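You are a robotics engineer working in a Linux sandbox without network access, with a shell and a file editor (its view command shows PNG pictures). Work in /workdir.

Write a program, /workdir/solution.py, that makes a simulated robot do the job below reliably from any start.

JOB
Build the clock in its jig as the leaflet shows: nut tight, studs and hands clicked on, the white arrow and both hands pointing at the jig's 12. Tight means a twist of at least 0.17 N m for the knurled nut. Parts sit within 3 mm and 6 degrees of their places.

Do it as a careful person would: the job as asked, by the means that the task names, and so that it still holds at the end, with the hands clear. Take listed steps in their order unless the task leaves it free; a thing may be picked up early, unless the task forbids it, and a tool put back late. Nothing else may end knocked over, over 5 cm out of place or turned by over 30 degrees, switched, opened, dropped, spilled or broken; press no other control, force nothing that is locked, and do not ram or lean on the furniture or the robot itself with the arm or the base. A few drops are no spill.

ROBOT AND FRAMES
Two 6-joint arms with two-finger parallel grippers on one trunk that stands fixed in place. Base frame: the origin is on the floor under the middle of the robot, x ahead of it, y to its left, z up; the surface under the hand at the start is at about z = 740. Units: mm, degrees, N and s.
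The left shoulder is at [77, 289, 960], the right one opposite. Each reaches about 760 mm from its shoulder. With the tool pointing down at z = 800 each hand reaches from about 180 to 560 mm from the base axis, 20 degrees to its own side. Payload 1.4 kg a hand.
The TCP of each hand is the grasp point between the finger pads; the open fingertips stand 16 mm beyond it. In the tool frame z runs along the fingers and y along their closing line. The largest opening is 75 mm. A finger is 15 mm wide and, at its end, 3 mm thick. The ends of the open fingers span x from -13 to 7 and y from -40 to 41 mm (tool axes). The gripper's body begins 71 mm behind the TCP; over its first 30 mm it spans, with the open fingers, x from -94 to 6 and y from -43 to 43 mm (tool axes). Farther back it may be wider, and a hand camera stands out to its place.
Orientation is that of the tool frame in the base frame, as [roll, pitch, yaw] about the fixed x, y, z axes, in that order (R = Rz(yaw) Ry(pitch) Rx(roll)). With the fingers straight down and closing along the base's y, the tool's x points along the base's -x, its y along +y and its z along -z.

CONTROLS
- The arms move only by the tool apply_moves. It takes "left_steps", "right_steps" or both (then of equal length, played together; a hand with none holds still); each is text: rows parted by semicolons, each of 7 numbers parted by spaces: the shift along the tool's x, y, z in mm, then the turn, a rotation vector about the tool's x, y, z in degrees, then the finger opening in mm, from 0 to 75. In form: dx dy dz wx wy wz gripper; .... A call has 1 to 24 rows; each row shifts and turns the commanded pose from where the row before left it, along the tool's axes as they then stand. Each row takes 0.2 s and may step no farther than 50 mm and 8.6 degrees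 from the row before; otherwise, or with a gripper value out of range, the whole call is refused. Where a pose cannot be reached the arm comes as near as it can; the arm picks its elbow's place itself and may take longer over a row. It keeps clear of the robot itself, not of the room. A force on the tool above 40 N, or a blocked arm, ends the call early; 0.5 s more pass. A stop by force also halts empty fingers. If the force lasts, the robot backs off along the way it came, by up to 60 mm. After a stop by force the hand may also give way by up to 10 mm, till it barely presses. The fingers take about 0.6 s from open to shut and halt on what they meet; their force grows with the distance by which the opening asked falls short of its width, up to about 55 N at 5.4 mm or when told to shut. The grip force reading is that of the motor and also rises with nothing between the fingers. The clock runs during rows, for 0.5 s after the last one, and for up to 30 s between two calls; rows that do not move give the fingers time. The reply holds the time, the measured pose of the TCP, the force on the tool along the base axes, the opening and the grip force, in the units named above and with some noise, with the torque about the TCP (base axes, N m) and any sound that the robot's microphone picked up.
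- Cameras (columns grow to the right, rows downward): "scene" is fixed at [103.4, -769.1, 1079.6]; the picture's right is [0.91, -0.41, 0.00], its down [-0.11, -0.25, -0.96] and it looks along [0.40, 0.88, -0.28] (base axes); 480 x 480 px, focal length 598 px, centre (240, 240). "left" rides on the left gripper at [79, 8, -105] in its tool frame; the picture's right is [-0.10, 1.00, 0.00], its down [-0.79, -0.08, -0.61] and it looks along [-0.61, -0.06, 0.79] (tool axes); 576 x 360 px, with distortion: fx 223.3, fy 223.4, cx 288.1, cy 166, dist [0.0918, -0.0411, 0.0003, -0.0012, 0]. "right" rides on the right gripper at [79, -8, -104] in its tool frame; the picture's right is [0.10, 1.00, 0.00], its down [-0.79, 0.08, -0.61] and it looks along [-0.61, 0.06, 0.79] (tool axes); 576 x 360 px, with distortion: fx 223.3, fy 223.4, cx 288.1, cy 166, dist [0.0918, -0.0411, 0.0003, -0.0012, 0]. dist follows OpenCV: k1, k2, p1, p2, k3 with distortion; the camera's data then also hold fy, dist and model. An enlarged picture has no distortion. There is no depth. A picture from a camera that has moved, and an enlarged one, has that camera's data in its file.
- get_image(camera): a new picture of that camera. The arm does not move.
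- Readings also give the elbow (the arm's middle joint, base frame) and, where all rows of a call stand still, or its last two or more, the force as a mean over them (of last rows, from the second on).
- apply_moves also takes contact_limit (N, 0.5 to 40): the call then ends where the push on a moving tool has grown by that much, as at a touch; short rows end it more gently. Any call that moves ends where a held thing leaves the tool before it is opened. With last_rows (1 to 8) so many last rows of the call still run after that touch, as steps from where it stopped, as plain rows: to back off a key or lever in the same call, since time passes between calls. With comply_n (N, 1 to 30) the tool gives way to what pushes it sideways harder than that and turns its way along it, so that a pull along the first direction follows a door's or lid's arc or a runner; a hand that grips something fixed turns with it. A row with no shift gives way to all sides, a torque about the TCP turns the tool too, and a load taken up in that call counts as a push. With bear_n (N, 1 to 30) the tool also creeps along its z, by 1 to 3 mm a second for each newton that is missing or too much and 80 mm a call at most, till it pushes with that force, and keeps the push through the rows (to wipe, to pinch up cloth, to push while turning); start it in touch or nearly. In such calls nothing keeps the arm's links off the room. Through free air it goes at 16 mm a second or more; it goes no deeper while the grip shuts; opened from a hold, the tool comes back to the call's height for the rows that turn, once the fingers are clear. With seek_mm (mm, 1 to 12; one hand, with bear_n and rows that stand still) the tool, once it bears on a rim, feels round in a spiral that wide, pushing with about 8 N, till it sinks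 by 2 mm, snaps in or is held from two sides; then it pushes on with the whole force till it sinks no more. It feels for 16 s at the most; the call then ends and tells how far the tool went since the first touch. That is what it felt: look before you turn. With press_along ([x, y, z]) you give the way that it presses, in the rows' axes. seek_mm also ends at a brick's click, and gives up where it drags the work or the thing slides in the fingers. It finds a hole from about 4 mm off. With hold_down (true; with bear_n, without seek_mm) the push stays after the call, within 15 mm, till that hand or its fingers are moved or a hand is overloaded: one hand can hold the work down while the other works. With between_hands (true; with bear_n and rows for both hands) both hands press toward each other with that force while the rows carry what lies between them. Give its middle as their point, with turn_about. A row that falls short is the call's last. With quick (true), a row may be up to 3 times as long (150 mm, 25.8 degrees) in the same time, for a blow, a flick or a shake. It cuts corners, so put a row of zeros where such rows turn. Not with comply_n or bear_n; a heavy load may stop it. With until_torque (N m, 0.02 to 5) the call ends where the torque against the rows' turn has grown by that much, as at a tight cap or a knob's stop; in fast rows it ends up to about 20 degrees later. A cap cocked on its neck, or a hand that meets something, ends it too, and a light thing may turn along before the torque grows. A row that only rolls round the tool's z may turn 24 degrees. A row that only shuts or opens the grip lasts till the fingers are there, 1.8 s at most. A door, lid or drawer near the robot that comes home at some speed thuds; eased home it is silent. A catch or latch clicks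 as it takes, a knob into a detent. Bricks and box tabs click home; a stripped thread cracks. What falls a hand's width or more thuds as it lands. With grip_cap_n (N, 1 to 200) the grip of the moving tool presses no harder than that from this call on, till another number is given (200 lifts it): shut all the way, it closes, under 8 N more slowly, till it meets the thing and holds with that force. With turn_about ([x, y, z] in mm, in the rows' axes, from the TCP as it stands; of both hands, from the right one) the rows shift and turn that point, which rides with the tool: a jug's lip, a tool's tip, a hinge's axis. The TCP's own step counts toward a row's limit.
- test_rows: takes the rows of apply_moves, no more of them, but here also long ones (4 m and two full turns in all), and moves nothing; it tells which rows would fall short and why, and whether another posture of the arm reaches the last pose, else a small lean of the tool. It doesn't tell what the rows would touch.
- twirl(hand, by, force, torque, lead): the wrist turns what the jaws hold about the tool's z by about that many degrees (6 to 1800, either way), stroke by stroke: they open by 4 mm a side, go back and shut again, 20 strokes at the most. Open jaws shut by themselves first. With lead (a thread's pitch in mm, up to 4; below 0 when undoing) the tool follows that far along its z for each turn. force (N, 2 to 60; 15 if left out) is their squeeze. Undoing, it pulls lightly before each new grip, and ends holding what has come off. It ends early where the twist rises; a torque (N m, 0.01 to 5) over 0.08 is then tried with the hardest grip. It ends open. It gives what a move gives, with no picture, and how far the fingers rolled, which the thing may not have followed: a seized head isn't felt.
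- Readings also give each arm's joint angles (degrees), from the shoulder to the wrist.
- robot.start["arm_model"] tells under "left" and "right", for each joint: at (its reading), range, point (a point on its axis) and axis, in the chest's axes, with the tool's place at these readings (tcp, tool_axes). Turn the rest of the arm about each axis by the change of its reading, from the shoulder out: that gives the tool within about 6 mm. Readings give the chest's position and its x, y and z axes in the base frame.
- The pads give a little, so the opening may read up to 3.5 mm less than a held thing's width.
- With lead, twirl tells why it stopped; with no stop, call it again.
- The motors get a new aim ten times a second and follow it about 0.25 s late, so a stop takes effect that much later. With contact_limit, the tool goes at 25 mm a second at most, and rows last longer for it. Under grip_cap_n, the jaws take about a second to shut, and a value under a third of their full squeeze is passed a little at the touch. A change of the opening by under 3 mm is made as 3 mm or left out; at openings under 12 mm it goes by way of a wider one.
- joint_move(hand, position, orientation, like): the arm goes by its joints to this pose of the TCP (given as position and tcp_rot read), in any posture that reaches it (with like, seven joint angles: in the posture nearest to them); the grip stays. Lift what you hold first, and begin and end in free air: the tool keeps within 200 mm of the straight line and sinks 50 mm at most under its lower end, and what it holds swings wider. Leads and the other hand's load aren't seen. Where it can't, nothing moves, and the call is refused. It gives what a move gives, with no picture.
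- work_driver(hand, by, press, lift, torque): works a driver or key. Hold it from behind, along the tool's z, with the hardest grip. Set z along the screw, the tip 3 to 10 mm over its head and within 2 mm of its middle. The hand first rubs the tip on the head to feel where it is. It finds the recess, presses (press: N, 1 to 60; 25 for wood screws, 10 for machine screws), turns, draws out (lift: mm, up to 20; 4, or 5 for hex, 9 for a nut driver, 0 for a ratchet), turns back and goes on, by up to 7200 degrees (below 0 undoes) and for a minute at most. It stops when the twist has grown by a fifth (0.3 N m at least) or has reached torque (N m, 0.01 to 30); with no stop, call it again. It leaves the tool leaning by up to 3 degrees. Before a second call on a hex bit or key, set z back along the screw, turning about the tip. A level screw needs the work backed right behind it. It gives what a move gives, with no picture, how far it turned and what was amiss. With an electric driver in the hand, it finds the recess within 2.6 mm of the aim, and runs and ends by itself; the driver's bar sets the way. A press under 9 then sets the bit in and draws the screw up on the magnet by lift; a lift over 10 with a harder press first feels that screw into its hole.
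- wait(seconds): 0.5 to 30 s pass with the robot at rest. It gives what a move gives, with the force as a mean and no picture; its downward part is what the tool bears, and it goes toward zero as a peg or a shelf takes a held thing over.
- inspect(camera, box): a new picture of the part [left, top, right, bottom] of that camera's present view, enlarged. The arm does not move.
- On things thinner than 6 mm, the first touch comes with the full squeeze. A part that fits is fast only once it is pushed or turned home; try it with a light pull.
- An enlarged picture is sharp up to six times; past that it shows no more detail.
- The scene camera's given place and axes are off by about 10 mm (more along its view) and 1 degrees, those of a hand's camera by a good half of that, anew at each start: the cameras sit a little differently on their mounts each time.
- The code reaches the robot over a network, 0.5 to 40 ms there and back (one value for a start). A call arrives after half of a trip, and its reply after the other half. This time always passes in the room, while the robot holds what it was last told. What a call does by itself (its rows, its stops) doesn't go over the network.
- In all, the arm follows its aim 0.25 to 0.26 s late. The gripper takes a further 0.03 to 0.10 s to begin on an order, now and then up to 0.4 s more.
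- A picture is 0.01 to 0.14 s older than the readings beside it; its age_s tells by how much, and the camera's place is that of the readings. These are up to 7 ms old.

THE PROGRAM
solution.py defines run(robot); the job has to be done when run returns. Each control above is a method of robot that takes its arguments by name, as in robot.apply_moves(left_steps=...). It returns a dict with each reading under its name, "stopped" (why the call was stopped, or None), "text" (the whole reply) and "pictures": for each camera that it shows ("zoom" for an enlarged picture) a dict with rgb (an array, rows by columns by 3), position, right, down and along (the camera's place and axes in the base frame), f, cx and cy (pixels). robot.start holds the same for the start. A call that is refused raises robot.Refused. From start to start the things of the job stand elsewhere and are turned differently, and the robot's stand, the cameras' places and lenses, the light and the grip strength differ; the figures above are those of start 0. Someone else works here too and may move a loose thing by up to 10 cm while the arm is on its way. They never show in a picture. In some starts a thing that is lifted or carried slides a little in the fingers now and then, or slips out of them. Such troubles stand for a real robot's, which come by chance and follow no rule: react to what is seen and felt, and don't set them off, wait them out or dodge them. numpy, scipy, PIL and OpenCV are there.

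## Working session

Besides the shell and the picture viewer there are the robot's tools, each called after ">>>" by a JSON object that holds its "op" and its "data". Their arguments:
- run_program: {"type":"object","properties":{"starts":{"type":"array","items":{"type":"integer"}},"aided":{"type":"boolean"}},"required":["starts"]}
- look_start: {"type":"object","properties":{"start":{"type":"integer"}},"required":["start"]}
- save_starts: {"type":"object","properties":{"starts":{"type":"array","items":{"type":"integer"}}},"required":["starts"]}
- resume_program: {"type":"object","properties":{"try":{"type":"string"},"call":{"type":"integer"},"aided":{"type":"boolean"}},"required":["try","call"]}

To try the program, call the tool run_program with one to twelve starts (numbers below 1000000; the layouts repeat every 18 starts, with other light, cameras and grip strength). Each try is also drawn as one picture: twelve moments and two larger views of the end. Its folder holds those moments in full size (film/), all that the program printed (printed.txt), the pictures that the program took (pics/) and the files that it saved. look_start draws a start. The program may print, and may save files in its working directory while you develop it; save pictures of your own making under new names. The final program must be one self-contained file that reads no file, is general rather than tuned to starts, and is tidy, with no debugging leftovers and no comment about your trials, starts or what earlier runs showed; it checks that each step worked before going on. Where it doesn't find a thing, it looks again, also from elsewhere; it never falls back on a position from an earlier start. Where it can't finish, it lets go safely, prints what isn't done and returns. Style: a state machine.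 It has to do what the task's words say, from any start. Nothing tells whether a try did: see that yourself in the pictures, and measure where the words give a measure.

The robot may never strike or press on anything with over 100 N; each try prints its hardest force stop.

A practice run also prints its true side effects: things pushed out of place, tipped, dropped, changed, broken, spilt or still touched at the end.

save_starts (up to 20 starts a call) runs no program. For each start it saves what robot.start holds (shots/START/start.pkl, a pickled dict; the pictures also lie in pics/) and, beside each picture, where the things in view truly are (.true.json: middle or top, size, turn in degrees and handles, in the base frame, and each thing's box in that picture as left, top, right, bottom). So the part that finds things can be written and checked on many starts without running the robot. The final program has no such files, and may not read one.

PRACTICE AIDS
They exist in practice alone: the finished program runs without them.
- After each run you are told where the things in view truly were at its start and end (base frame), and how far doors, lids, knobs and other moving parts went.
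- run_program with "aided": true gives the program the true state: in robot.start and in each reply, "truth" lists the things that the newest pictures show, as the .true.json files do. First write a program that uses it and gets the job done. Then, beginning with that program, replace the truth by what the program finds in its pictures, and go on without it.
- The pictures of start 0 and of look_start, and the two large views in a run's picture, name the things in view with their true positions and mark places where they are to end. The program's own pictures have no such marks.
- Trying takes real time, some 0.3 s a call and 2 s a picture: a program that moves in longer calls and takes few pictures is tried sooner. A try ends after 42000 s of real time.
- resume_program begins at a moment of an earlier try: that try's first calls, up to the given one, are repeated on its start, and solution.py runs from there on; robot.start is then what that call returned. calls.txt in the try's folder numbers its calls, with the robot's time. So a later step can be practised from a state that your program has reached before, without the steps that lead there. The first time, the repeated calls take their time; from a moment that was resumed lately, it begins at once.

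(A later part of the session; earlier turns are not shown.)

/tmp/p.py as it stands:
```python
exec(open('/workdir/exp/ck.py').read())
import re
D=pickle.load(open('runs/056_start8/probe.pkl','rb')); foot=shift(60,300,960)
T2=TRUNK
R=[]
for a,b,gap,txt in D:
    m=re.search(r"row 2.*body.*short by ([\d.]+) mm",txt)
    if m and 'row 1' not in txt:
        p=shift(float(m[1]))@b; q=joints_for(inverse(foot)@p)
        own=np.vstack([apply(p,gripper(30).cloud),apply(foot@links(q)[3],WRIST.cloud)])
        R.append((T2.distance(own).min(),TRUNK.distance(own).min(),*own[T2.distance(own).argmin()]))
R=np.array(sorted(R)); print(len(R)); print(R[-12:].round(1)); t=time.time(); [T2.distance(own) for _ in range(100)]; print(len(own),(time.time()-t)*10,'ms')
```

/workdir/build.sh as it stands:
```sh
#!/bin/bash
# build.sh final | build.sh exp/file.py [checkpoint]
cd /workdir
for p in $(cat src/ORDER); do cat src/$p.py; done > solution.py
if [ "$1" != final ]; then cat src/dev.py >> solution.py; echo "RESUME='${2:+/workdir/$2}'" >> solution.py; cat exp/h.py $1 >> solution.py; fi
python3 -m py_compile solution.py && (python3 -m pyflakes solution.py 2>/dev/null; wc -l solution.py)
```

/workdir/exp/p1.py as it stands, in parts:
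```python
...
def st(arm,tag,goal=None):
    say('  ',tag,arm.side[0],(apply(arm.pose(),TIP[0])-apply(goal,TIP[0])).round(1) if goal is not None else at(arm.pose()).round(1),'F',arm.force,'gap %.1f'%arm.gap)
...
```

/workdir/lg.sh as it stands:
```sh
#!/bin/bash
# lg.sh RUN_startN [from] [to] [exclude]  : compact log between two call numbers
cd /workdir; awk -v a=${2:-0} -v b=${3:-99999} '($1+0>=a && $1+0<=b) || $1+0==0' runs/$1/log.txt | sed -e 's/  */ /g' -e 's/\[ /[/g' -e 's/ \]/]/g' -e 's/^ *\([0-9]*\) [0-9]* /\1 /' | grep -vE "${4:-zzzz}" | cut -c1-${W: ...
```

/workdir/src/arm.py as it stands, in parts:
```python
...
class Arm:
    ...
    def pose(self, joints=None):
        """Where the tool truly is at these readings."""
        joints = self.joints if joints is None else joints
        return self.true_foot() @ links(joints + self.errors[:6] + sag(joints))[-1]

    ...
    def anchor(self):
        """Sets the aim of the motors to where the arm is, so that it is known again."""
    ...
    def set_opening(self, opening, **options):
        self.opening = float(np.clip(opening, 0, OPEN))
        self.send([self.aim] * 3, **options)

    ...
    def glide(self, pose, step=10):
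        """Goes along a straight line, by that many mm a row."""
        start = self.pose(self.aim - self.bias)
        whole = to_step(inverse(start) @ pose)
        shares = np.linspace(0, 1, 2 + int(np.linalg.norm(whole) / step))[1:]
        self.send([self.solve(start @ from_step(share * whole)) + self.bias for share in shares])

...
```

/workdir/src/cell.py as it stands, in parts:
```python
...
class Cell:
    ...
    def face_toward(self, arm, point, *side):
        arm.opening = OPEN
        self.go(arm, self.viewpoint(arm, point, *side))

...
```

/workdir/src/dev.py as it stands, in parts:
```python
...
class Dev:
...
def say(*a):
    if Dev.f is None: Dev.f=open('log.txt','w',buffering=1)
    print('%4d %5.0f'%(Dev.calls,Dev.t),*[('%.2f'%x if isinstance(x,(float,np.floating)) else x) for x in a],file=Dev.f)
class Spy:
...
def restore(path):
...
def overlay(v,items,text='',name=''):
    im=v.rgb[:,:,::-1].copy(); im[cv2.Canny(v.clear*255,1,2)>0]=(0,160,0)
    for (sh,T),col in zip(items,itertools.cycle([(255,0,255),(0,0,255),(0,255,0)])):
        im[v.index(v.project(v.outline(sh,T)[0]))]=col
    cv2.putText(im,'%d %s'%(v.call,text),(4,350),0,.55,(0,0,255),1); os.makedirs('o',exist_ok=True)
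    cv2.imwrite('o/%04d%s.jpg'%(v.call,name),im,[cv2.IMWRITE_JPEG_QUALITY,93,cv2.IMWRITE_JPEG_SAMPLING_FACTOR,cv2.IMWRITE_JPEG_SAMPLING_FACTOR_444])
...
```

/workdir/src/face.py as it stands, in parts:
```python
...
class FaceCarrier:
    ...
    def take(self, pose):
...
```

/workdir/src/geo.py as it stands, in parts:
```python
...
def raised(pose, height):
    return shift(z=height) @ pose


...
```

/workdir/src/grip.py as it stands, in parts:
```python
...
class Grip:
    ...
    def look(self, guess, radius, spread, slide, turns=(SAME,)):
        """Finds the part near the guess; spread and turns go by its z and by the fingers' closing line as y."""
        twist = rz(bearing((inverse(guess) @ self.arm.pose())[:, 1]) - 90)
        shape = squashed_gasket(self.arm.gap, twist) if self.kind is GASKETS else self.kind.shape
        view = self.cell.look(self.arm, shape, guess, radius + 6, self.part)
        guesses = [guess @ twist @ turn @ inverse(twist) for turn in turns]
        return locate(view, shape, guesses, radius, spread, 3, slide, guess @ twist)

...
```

View /workdir/view/a.png

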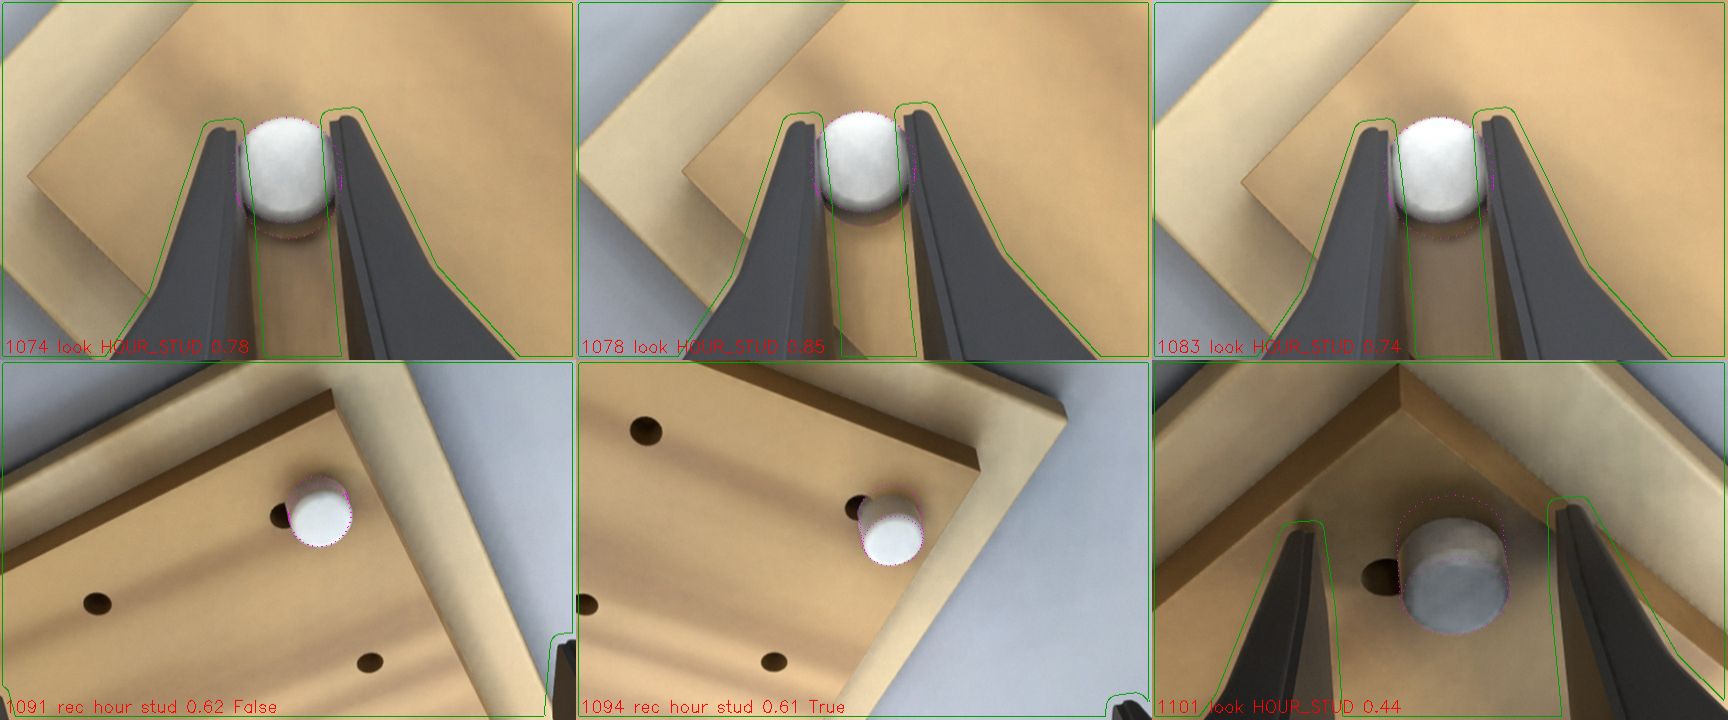

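```bash
cd /workdir && ./lg.sh 070_start74 1380 1425 | cut -c1-200; grep -n "" runs/073_start97/calls.txt | sed -n '1083,1090p' | cut -c1-330
```

```text
0 == checkpoint STATE SURVEY real 0 cpu 1
1381 reach r [-1.2 0.1 -1.] F [0.6 -0.1 -0.1] gap 10.7
1382 see look HOUR_STUD 0.80/0.41 [414.1 -170.4 773.1] yaw 130.5 lean 10.6
1382 held vs plan [0.7 -0. 0.7] [-0.1 -0.7 -0.1]
1383 see refit TRAY 0.90/0.48 [459.5 -104.4 741.1] yaw 0.5 lean 0.0
1384 reach r [0.2 -0.2 -0.7] F [-0.8 0.3 -0.5] gap 10.7
1385 LOWER 5.4 r [-0.2 -0.6 3.8] F [-0.6 0.4 3.3] gap 10.7
1386 see look HOUR_STUD 0.71/0.44 [418.8 -164.7 762.] yaw 130.2 lean 9.7
1386 held vs plan [0.5 0. 1.] [-0.2 -0.6 -0.1]
1387 see refit TRAY 0.89/0.45 [458.3 -103.7 739.7] yaw 0.7 lean 0.2
1387 SEEN [0.4 -1. 5.1] 
1388 TOUCH [0. 0. -0.]
1389 reach r [0.1 0.1 -0.6] F [-2.3 -0.1 -1.] gap 10.7
1390 see look HOUR_STUD 0.79/0.40 [415.6 -170.2 773.8] yaw 130.3 lean 10.8
1390 held vs plan [0.9 0. 0.5] [-0.1 -0.5 0.]
1391 see refit TRAY 0.90/0.48 [458.4 -102.8 740.8] yaw 0.8 lean 0.1
1393 reach r [0.4 0.8 -1.5] F [-0.3 -1. -0.4] gap 10.7
1394 LOWER 6.0 r [-0.2 0.9 4.6] F [-2.7 0.2 2.] gap 10.7
1395 see look HOUR_STUD 0.74/0.43 [414.3 -167.8 762.2] yaw 130.2 lean 9.8
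1395 held vs plan [0.7 0.1 0.7] [-0.2 -0.9 0.]
1396 see refit TRAY 0.88/0.45 [458.1 -103.5 739.7] yaw 0.7 lean 0.2
1396 SEEN [-0.1 1.6 5.4] 
1397 stir r [0.1 -2. -3.9] F [0.6 -0.5 0.6] gap 10.7
1398 see look HOUR_STUD 0.78/0.42 [414.8 -170.7 758.2] yaw 130.6 lean 11.0
1398 held vs plan [0.8 0.1 0.5] [-0.3 -0.8 0.1]
1399 see refit TRAY 0.88/0.44 [458.8 -103.9 740.2] yaw 0.7 lean 0.1
1399 SEEN [-0.2 -1.1 1.] 
1399 FELT hour stud True
1401 opening 26 r [420.2 -176.5 776.9] F [0.71 -0.11 -0.36] gap 25.7
1402 plan hour stud [414.9 -170.7 759.3] y-229 l0 l@[415. -171. 759.] h-50 t46 > l@[652. 257. 788.] h-10 t35 face
1408 recognise hour stud True 0.67/0.48/0.94 [406.8 -171.2 756.5] y161 l0.0
1408 plan hour stud [406.8 -171.2 756.5] y-199 l0 l@[407. -171. 757.] h-49 t35 > l@[652. 257. 788.] h-10 t35 face
1408 LEG hour stud l0 l@[407. -171. 757.] h-49 t35 > l@[652. 257. 788.] h-10 t35 face
1409 opening 26 l [353.1 -144.9 879.7] F [-0.13 0.41 -0.27] gap 25.9
1412 reach l [-1.1 0.2 -4.6] F [-0.5 1.3 -0.9] gap 25.9
1413 see look HOUR_STUD 0.62/0.86 [407. -169.6 756.2] yaw 161.0 lean 0.1
1415 reach l [-0.9 0.7 -0.8] F [-3. 3.3 0.] gap 25.9
1416 see look HOUR_STUD 0.60/0.64 [406.3 -170.7 755.9] yaw 161.0 lean 0.1
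1417 >> apply_moves stopped in row 1 (left hand): the force on the tool passed its limit at 79 N (the readings are from after the stop); the commanded pose is now the mea
1418 PRINT Trying again: the left arm was stopped: stopped in row 1 (left hand): the force on the tool passed its limit at 79 N (the readings are from after the stop); th
1420 opening 26 l [398.5 -173. 790.1] F [-1.79 2. -0.04] gap 26.0
1421 plan hour stud [406.3 -170.7 755.9] y-199 l0 l@[406. -171. 756.] h-89 t35 > l@[652. 257. 788.] h-10 t35 face
1424 recognise hour stud False 0.02/0.05/0.69 [406.3 -170.8 755.9] y161 l0.0
1083:1083 1809.9 s inspect
1084:1084 1809.9 s inspect
1085:1085 1810.7 s apply_moves
1086:1086 1812.0 s apply_moves
1087:1087 1813.8 s apply_moves
1088:1088 1819.6 s apply_moves
1089:1089 1821.0 s apply_moves
1090:1090 1821.7 s joint_move
```

```bash
cd /workdir && cat exp/h.py | head -20; cat > exp/x1.py <<'E'
exec(open('/workdir/exp/p1.py').read().split("def run(robot):")[0])
def snap(arm,p,tag):
    v=arm.look(p,60,masked=False); overlay(v,[],tag,'x')
def run(robot):
    spy=Spy(robot); job=Dev.job=restore('/workdir/runs/073_start97/ck_1050.pkl'); Dev.calls=2000
    cell=job.cell; arm=cell.left; arm.take(robot.start); arm.opening=26; arm.aim=arm.joints
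    p=np.array([364.9,-16.7,762.])
    snap(arm,p,'after lift')
    arm.anchor()
    arm.glide(raised(arm.pose(),20)); snap(arm,p,'higher')
    cell.face_toward(arm,p,210,0,10); snap(arm,p,'view')
    spy.wait(seconds=3); snap(arm,p,'later')
    say('END')
E
./build.sh exp/x1.py
```

```text
2464 solution.py
```

>>> {"op": "resume_program", "data": {"try": "073_start97", "call": 1087}}

```text
start 97: the program ran to its end; ended at 1825 s after 9 calls; force stops 0; side effects: none; picture: runs/074_start97/film.png
truly, at the start (base frame, mm): clock jig middle [568.0, 190.0, 764.0], turned -90.0 degrees; clock movement middle [621.0, -38.0, 777.0], turned 65.0 degrees; rubber gasket middle [453.0, -210.0, 759.0], turned -90.0 degrees; poured clock face middle [545.0, 525.0, 782.0], turned -59.0 degrees; brass washer middle [388.0, -210.0, 758.0], turned -90.0 degrees; knurled nut middle [603.0, -110.0, 754.0], turned -90.0 degrees; quarter stud middle [350.0, 29.0, 748.0], turned -1.0 degrees; hour stud middle [415.0, -66.0, 759.0], turned -90.0 degrees; hour stud middle [459.0, -110.0, 759.0], turned -90.0 degrees; quarter stud middle [371.0, -154.0, 759.0], turned -90.0 degrees; hour stud middle [482.0, 61.0, 746.0], turned -86.0 degrees; hour stud middle [324.0, -65.0, 746.0], turned -111.0 degrees; quarter stud middle [415.0, -110.0, 759.0], turned -90.0 degrees; hour stud middle [459.0, -154.0, 759.0], turned -90.0 degrees; hour stud middle [365.0, 69.0, 746.0], turned 138.0 degrees; quarter stud middle [459.0, -66.0, 759.0], turned -90.0 degrees
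truly, at the end (base frame, mm): clock jig middle [568.0, 190.0, 764.0], turned -90.0 degrees; rubber gasket middle [558.0, 190.0, 780.0], turned 7.0 degrees; poured clock face middle [558.0, 190.0, 785.0], turned -89.0 degrees; brass washer middle [557.0, 190.0, 789.0], turned 123.0 degrees; knurled nut middle [558.0, 190.0, 795.0], turned -59.0 degrees; quarter stud middle [642.0, 192.0, 790.0], turned -55.0 degrees; hour stud middle [485.0, 231.0, 790.0], turned -52.0 degrees; hour stud middle [459.0, -109.0, 759.0], turned -90.0 degrees; quarter stud middle [560.0, 106.0, 790.0], turned -59.0 degrees; hour stud middle [482.0, 61.0, 746.0], turned -86.0 degrees; hour stud middle [486.0, 147.0, 790.0], turned 131.0 degrees; quarter stud middle [557.0, 274.0, 790.0], turned -40.0 degrees; hour stud middle [599.0, 264.0, 790.0], turned -64.0 degrees; hour stud middle [372.0, -15.0, 756.0], turned -91.0 degrees; quarter stud middle [474.0, 189.0, 790.0], turned -59.0 degrees; hour stud middle [329.0, -104.0, 746.0], turned -130.0 degrees
```

```bash
cd /workdir; cat runs/074_start97/log.txt; ls runs/074_start97/o; python3 - <<'E'
import cv2,glob,numpy as np
ims=[cv2.imread(f) for f in sorted(glob.glob('/workdir/runs/074_start97/o/*'))]
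ims=[cv2.resize(i,(576,358)) for i in ims]
cv2.imwrite('/workdir/view/a.png',np.vstack([np.hstack(ims[:2]),np.hstack(ims[2:4])]))
E
```

```text
2009  1825 END
2001x.jpg
2004x.jpg
2007x.jpg
2009x.jpg
```

View /workdir/view/a.png

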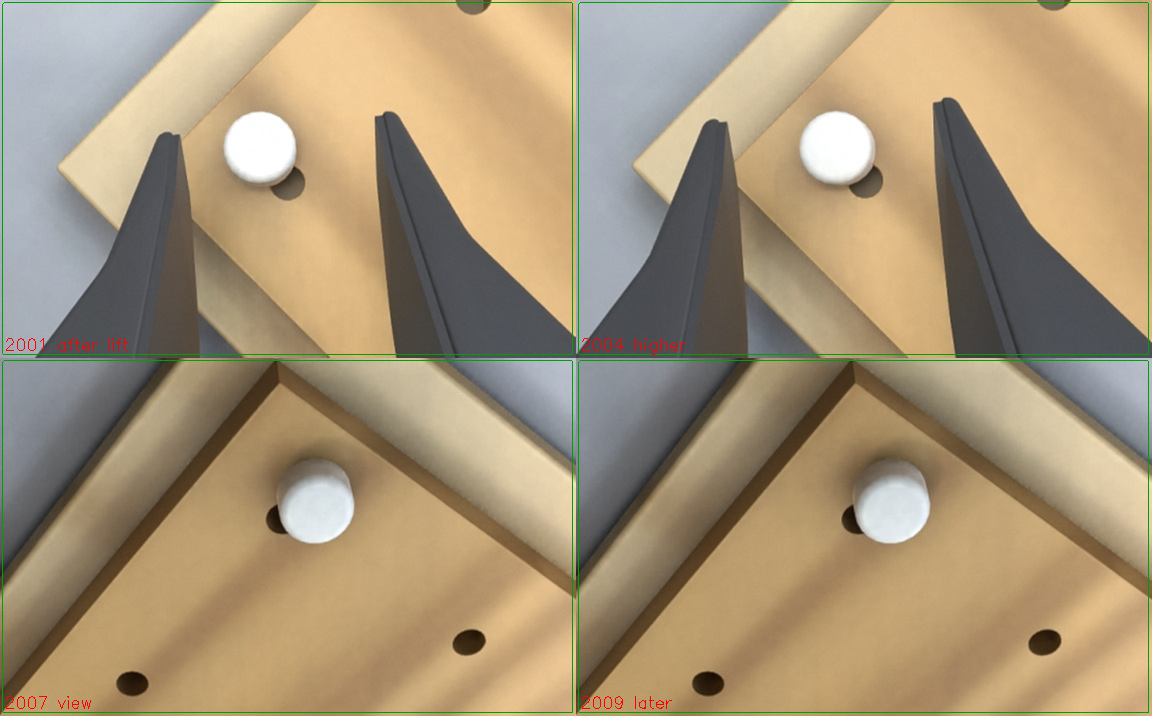

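```bash
cd /workdir && cat > exp/x1.py <<'E'
exec(open('/workdir/exp/p1.py').read().split("def run(robot):")[0])
def snap(arm,p,tag):
    v=arm.look(p,60,masked=False); overlay(v,[],tag,'x')
def run(robot):
    spy=Spy(robot); job=Dev.job=restore('/workdir/runs/073_start97/ck_1050.pkl'); Dev.calls=2000
    cell=job.cell; arm=cell.left; arm.take(robot.start); arm.opening=0; arm.aim=arm.joints
    p=np.array([364.9,-16.7,762.])
    st(arm,'start'); snap(arm,p,'held')
    arm.set_opening(26); snap(arm,p,'opened')
    say('END')
E
./build.sh exp/x1.py; cat > exp/mo.py <<'E'
import cv2,glob,sys,numpy as np
ims=[cv2.resize(cv2.imread(f),(576,358)) for f in sorted(glob.glob('/workdir/runs/%s/o/*x.jpg'%sys.argv[1]))]
c=int(sys.argv[2]); ims+=[ims[0]*0]*(-len(ims)%c)
cv2.imwrite('/workdir/view/a.png',np.vstack([np.hstack(ims[i:i+c]) for i in range(0,len(ims),c)]))
E
```

```text
2461 solution.py
```

>>> {"op": "resume_program", "data": {"try": "073_start97", "call": 1085}}

```text
start 97: the program ran to its end; ended at 1812 s after 3 calls; force stops 0; side effects: none; picture: runs/075_start97/film.png
truly, at the start (base frame, mm): clock jig middle [568.0, 190.0, 764.0], turned -90.0 degrees; clock movement middle [621.0, -38.0, 777.0], turned 65.0 degrees; rubber gasket middle [453.0, -210.0, 759.0], turned -90.0 degrees; poured clock face middle [545.0, 525.0, 782.0], turned -59.0 degrees; brass washer middle [388.0, -210.0, 758.0], turned -90.0 degrees; knurled nut middle [603.0, -110.0, 754.0], turned -90.0 degrees; quarter stud middle [350.0, 29.0, 748.0], turned -1.0 degrees; hour stud middle [415.0, -66.0, 759.0], turned -90.0 degrees; hour stud middle [459.0, -110.0, 759.0], turned -90.0 degrees; quarter stud middle [371.0, -154.0, 759.0], turned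 -90.0 degrees; hour stud middle [482.0, 61.0, 746.0], turned -86.0 degrees; hour stud middle [324.0, -65.0, 746.0], turned -111.0 degrees; quarter stud middle [415.0, -110.0, 759.0], turned -90.0 degrees; hour stud middle [459.0, -154.0, 759.0], turned -90.0 degrees; hour stud middle [365.0, 69.0, 746.0], turned 138.0 degrees; quarter stud middle [459.0, -66.0, 759.0], turned -90.0 degrees
truly, at the end (base frame, mm): clock jig middle [568.0, 190.0, 764.0], turned -90.0 degrees; rubber gasket middle [558.0, 190.0, 780.0], turned 7.0 degrees; poured clock face middle [558.0, 190.0, 785.0], turned -89.0 degrees; brass washer middle [557.0, 190.0, 789.0], turned 123.0 degrees; knurled nut middle [558.0, 190.0, 795.0], turned -59.0 degrees; quarter stud middle [642.0, 192.0, 790.0], turned -55.0 degrees; hour stud middle [485.0, 231.0, 790.0], turned -52.0 degrees; hour stud middle [459.0, -109.0, 759.0], turned -90.0 degrees; quarter stud middle [560.0, 106.0, 790.0], turned -59.0 degrees; hour stud middle [482.0, 61.0, 746.0], turned -86.0 degrees; hour stud middle [486.0, 147.0, 790.0], turned 131.0 degrees; quarter stud middle [557.0, 274.0, 790.0], turned -40.0 degrees; hour stud middle [599.0, 264.0, 790.0], turned -64.0 degrees; hour stud middle [370.0, -21.0, 759.0], turned -115.0 degrees; quarter stud middle [474.0, 189.0, 790.0], turned -59.0 degrees; hour stud middle [329.0, -104.0, 746.0], turned -130.0 degrees
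```

```bash
cd /workdir && cat > exp/x1.py <<'E'
exec(open('/workdir/exp/p1.py').read().split("def run(robot):")[0])
def snap(arm,p,tag):
    v=arm.look(p,60,masked=False); overlay(v,[],tag,'x')
def run(robot):
    spy=Spy(robot); job=Dev.job=restore('/workdir/runs/073_start97/ck_1050.pkl'); Dev.calls=2000
    cell=job.cell; arm=cell.left; arm.take(robot.start); arm.opening=0; arm.aim=arm.joints
    p=np.array([364.9,-16.7,762.])
    arm.set_opening(26); snap(arm,p,'opened')
    spy.wait(seconds=2); snap(arm,p,'waited')
    for i in range(4):
        arm.glide(raised(arm.pose(arm.aim),9),7); st(arm,'up'); snap(arm,p,'up')
    say('END')
E
./build.sh exp/x1.py
```

```text
2463 solution.py
```

>>> {"op": "resume_program", "data": {"try": "073_start97", "call": 1085}}

```text
start 97: the program ran to its end; ended at 1819 s after 12 calls; force stops 0; side effects: none; picture: runs/076_start97/film.png
truly, at the start (base frame, mm): clock jig middle [568.0, 190.0, 764.0], turned -90.0 degrees; clock movement middle [621.0, -38.0, 777.0], turned 65.0 degrees; rubber gasket middle [453.0, -210.0, 759.0], turned -90.0 degrees; poured clock face middle [545.0, 525.0, 782.0], turned -59.0 degrees; brass washer middle [388.0, -210.0, 758.0], turned -90.0 degrees; knurled nut middle [603.0, -110.0, 754.0], turned -90.0 degrees; quarter stud middle [350.0, 29.0, 748.0], turned -1.0 degrees; hour stud middle [415.0, -66.0, 759.0], turned -90.0 degrees; hour stud middle [459.0, -110.0, 759.0], turned -90.0 degrees; quarter stud middle [371.0, -154.0, 759.0], turned -90.0 degrees; hour stud middle [482.0, 61.0, 746.0], turned -86.0 degrees; hour stud middle [324.0, -65.0, 746.0], turned -111.0 degrees; quarter stud middle [415.0, -110.0, 759.0], turned -90.0 degrees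; hour stud middle [459.0, -154.0, 759.0], turned -90.0 degrees; hour stud middle [365.0, 69.0, 746.0], turned 138.0 degrees; quarter stud middle [459.0, -66.0, 759.0], turned -90.0 degrees
truly, at the end (base frame, mm): clock jig middle [568.0, 190.0, 764.0], turned -90.0 degrees; poured clock face middle [558.0, 190.0, 785.0], turned -89.0 degrees; knurled nut middle [558.0, 190.0, 795.0], turned -59.0 degrees; quarter stud middle [642.0, 192.0, 790.0], turned -55.0 degrees; hour stud middle [485.0, 231.0, 790.0], turned -52.0 degrees; hour stud middle [459.0, -109.0, 759.0], turned -90.0 degrees; quarter stud middle [560.0, 106.0, 790.0], turned -59.0 degrees; hour stud middle [482.0, 61.0, 746.0], turned -86.0 degrees; hour stud middle [486.0, 147.0, 790.0], turned 131.0 degrees; quarter stud middle [557.0, 274.0, 790.0], turned -40.0 degrees; hour stud middle [599.0, 264.0, 790.0], turned -64.0 degrees; hour stud middle [372.0, -15.0, 756.0], turned -91.0 degrees; quarter stud middle [474.0, 189.0, 790.0], turned -59.0 degrees; hour stud middle [329.0, -104.0, 746.0], turned -130.0 degrees; hour stud middle [517.0, 117.0, 790.0], turned -59.0 degrees; hour hand middle [539.0, -165.0, 761.0], turned -90.0 degrees
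```

```bash
cd /workdir && ls && wc -l src/*.py && cat build.sh && cat exp/p1.py && ls runs | tail -20
```

```text
__pycache__
build.sh
exp
last.sh
lg.sh
mont.py
old
pics
runs
shots
sm.sh
solution.py
src
start0
view
   295 src/arm.py
    51 src/calib.py
   241 src/cell.py
    74 src/dev.py
   258 src/face.py
   122 src/geo.py
   394 src/grip.py
   192 src/job.py
    54 src/kin.py
   108 src/models.py
   231 src/parts.py
   158 src/plan.py
    96 src/solid.py
   230 src/vision.py
  2504 total
#!/bin/bash
# build.sh final | build.sh exp/file.py [checkpoint]
cd /workdir
for p in $(cat src/ORDER); do cat src/$p.py; done > solution.py
if [ "$1" != final ]; then cat src/dev.py >> solution.py; echo "RESUME='${2:+/workdir/$2}'" >> solution.py; cat exp/h.py $1 >> solution.py; fi
python3 -m py_compile solution.py && (python3 -m pyflakes solution.py 2>/dev/null; wc -l solution.py)

# ---- dev driver: logs and checkpoints
def _wrap(owner,name,before=None,after=None):
    f=getattr(owner,name) if owner else globals()[name]
    def g(*a,**k):
        if before: before(*a,**k)
        r=f(*a,**k)
        if after: after(r,*a,**k)
        return r
    if owner: setattr(owner,name,g)
    else: globals()[name]=g
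def P(p): return '%s y%.0f l%.1f'%(at(p).round(1),yaw_of(p),lean_of(p))
def G(g):
    t=np.degrees(np.arcsin(np.clip(-g.pose[2,0],-1,1)))
    return '%s@%s h%.0f t%.0f %s'%(g.arm.side[0],at(g.rest.pose).round(),bearing(-g.pose[:,0]),t,g.rest.base.name if g.rest.base else '')
_print=print
def print(*a,**k):
    if k: _print(*a,**k)
    else: say('PRINT',*a)
def st(arm,tag,goal=None):
    say('  ',tag,arm.side[0],(apply(arm.pose(),TIP[0])-apply(goal,TIP[0])).round(1) if goal is not None else at(arm.pose()).round(1),'F',arm.force,'gap %.1f'%arm.gap)
_wrap(Planner,'route',after=lambda r,s,part,goals,*c: say('plan',*c,part.name,at(part.pose).round(1),'y%.0f l%.0f'%part.kind.stance(part.pose),' > '.join(G(g) for g in r)))
_wrap(Fitter,'transfer',before=lambda s,part,a,b: say('LEG',part.name,'l%.0f'%lean_of(part.pose),G(a),'>',G(b)))
_wrap(Arm,'reach',after=lambda r,s,pose,*a,**k: st(s,'reach',pose))
_wrap(Grip,'placing',after=lambda r,s,*a: setattr(Dev,'goal',r))
_wrap(Arm,'lower',after=lambda r,s,z: st(s,'LOWER %.1f'%(s.pose()[2,3]-z),Dev.goal if s.load else None))
_wrap(Grip,'work_in',after=lambda r,s,g: st(s.arm,'WORKED %s %.1f'%(s.kind.name,r),g))
_wrap(Arm,'stir',after=lambda r,s,pose,*a,**k: st(s,'stir',pose))
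_wrap(Arm,'set_opening',after=lambda r,s,*a,**k: st(s,'opening %.0f'%s.opening))
_wrap(Arm,'settle',after=lambda r,s,pose,force=(0,0,0),*a,**k: sys._getframe(2).f_code.co_name in('work_in','press','pick','lay','thread','nudge_face') and st(s,'settle %s %s'%(sys._getframe(2).f_code.co_name,np.round(force,1)),pose))
_wrap(Grip,'watch',after=lambda r,s,*a: say('   held vs plan',(at(s.held)-at(s.planned)).round(1),to_step(s.held@inverse(s.planned))[3:].round(1)))
def _rf(r,*a,**k):
    f=sys._getframe(2)
_wrap(Grip,'seen_against',after=lambda e,s,*a: say('   SEEN',np.r_[apply(e,s.kind.foot)[:2],e[2,3]].round(1),'y%.1f'%yaw_of(e) if s.kind.pointed else ''))
_wrap(Grip,'touch_off',after=lambda r,s,g,goal,place: say('   TOUCH',(at(r)-at(place)).round(1)))
_wrap(Grip,'feel_in',after=lambda r,s,*a: say('   FELT',s.kind.name,r))
_wrap(Grip,'play',after=lambda r,s,*a: say('   play',at(r).round(1)))
_wrap(NutDriver,'turn',after=lambda r,s,p,**k: say('   TURN',len(p),r,s.arm.torque[2]))
_wrap(Job,'face_in_jig',after=lambda r,s: say('   INJIG',r.round(1)))
_wrap(Fitter,'misfit',after=lambda r,s,arm,part,*a: say('MISFIT',part.name,r))
_wrap(Fitter,'install',before=lambda s,kind,*a: save(Dev.job,'install '+kind.name))
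_cred=Finder.credible
def _c(view,kind,m,seen):
    r=_cred(view,kind,m,seen)
    if r or seen<.5:
        say('   recognise',kind.name,bool(r),'%.2f/%.2f/%.2f'%(m.score,m.weakest,m.seen),P(m.pose)); overlay(view,[(kind.shape,m.pose)],'rec %s %.2f %s'%(kind.name,m.score,bool(r)),'rec')
        with open('views.pkl','ab') as f: pickle.dump(('recognise',_names()[id(kind.shape)],m.pose,m.score,[pack(view)]),f)
    return r
Finder.credible=staticmethod(_c)
SKIP=open('/workdir/exp/SKIP').read().split()
for _s in list(State)[:-1]:
    def _b(job,_s=_s):
        save(job,'STATE '+_s.name)
        if _s.name==STOP: raise KeyboardInterrupt
    if _s.name in SKIP: setattr(Job,_s.name.lower(),lambda job:None)
    _wrap(Job,_s.name.lower(),before=_b)
STOP=open('/workdir/exp/STOP').read().strip()
Job.TRIES=3
def run(robot):
    spy=Spy(robot)
    if RESUME:
        Dev.job=restore(RESUME)
        for a in Dev.job.cell.arms: a.offsets=getattr(a,'offsets',0.01*np.eye(6,7))
    else: Dev.job=Job(spy)
    try: Dev.job.run()
    except KeyboardInterrupt: say('stopped for development')
    except Exception: say(traceback.format_exc()); _print(traceback.format_exc()[-200:])
    say('END real %.0f cpu %.0f'%(time.time()-Dev.t0,time.process_time()))
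072_start85
072_start86
072_start87
072_start88
072_start89
073_start100
073_start101
073_start90
073_start91
073_start92
073_start93
073_start94
073_start95
073_start96
073_start97
073_start98
073_start99
074_start97
075_start97
076_start97
```

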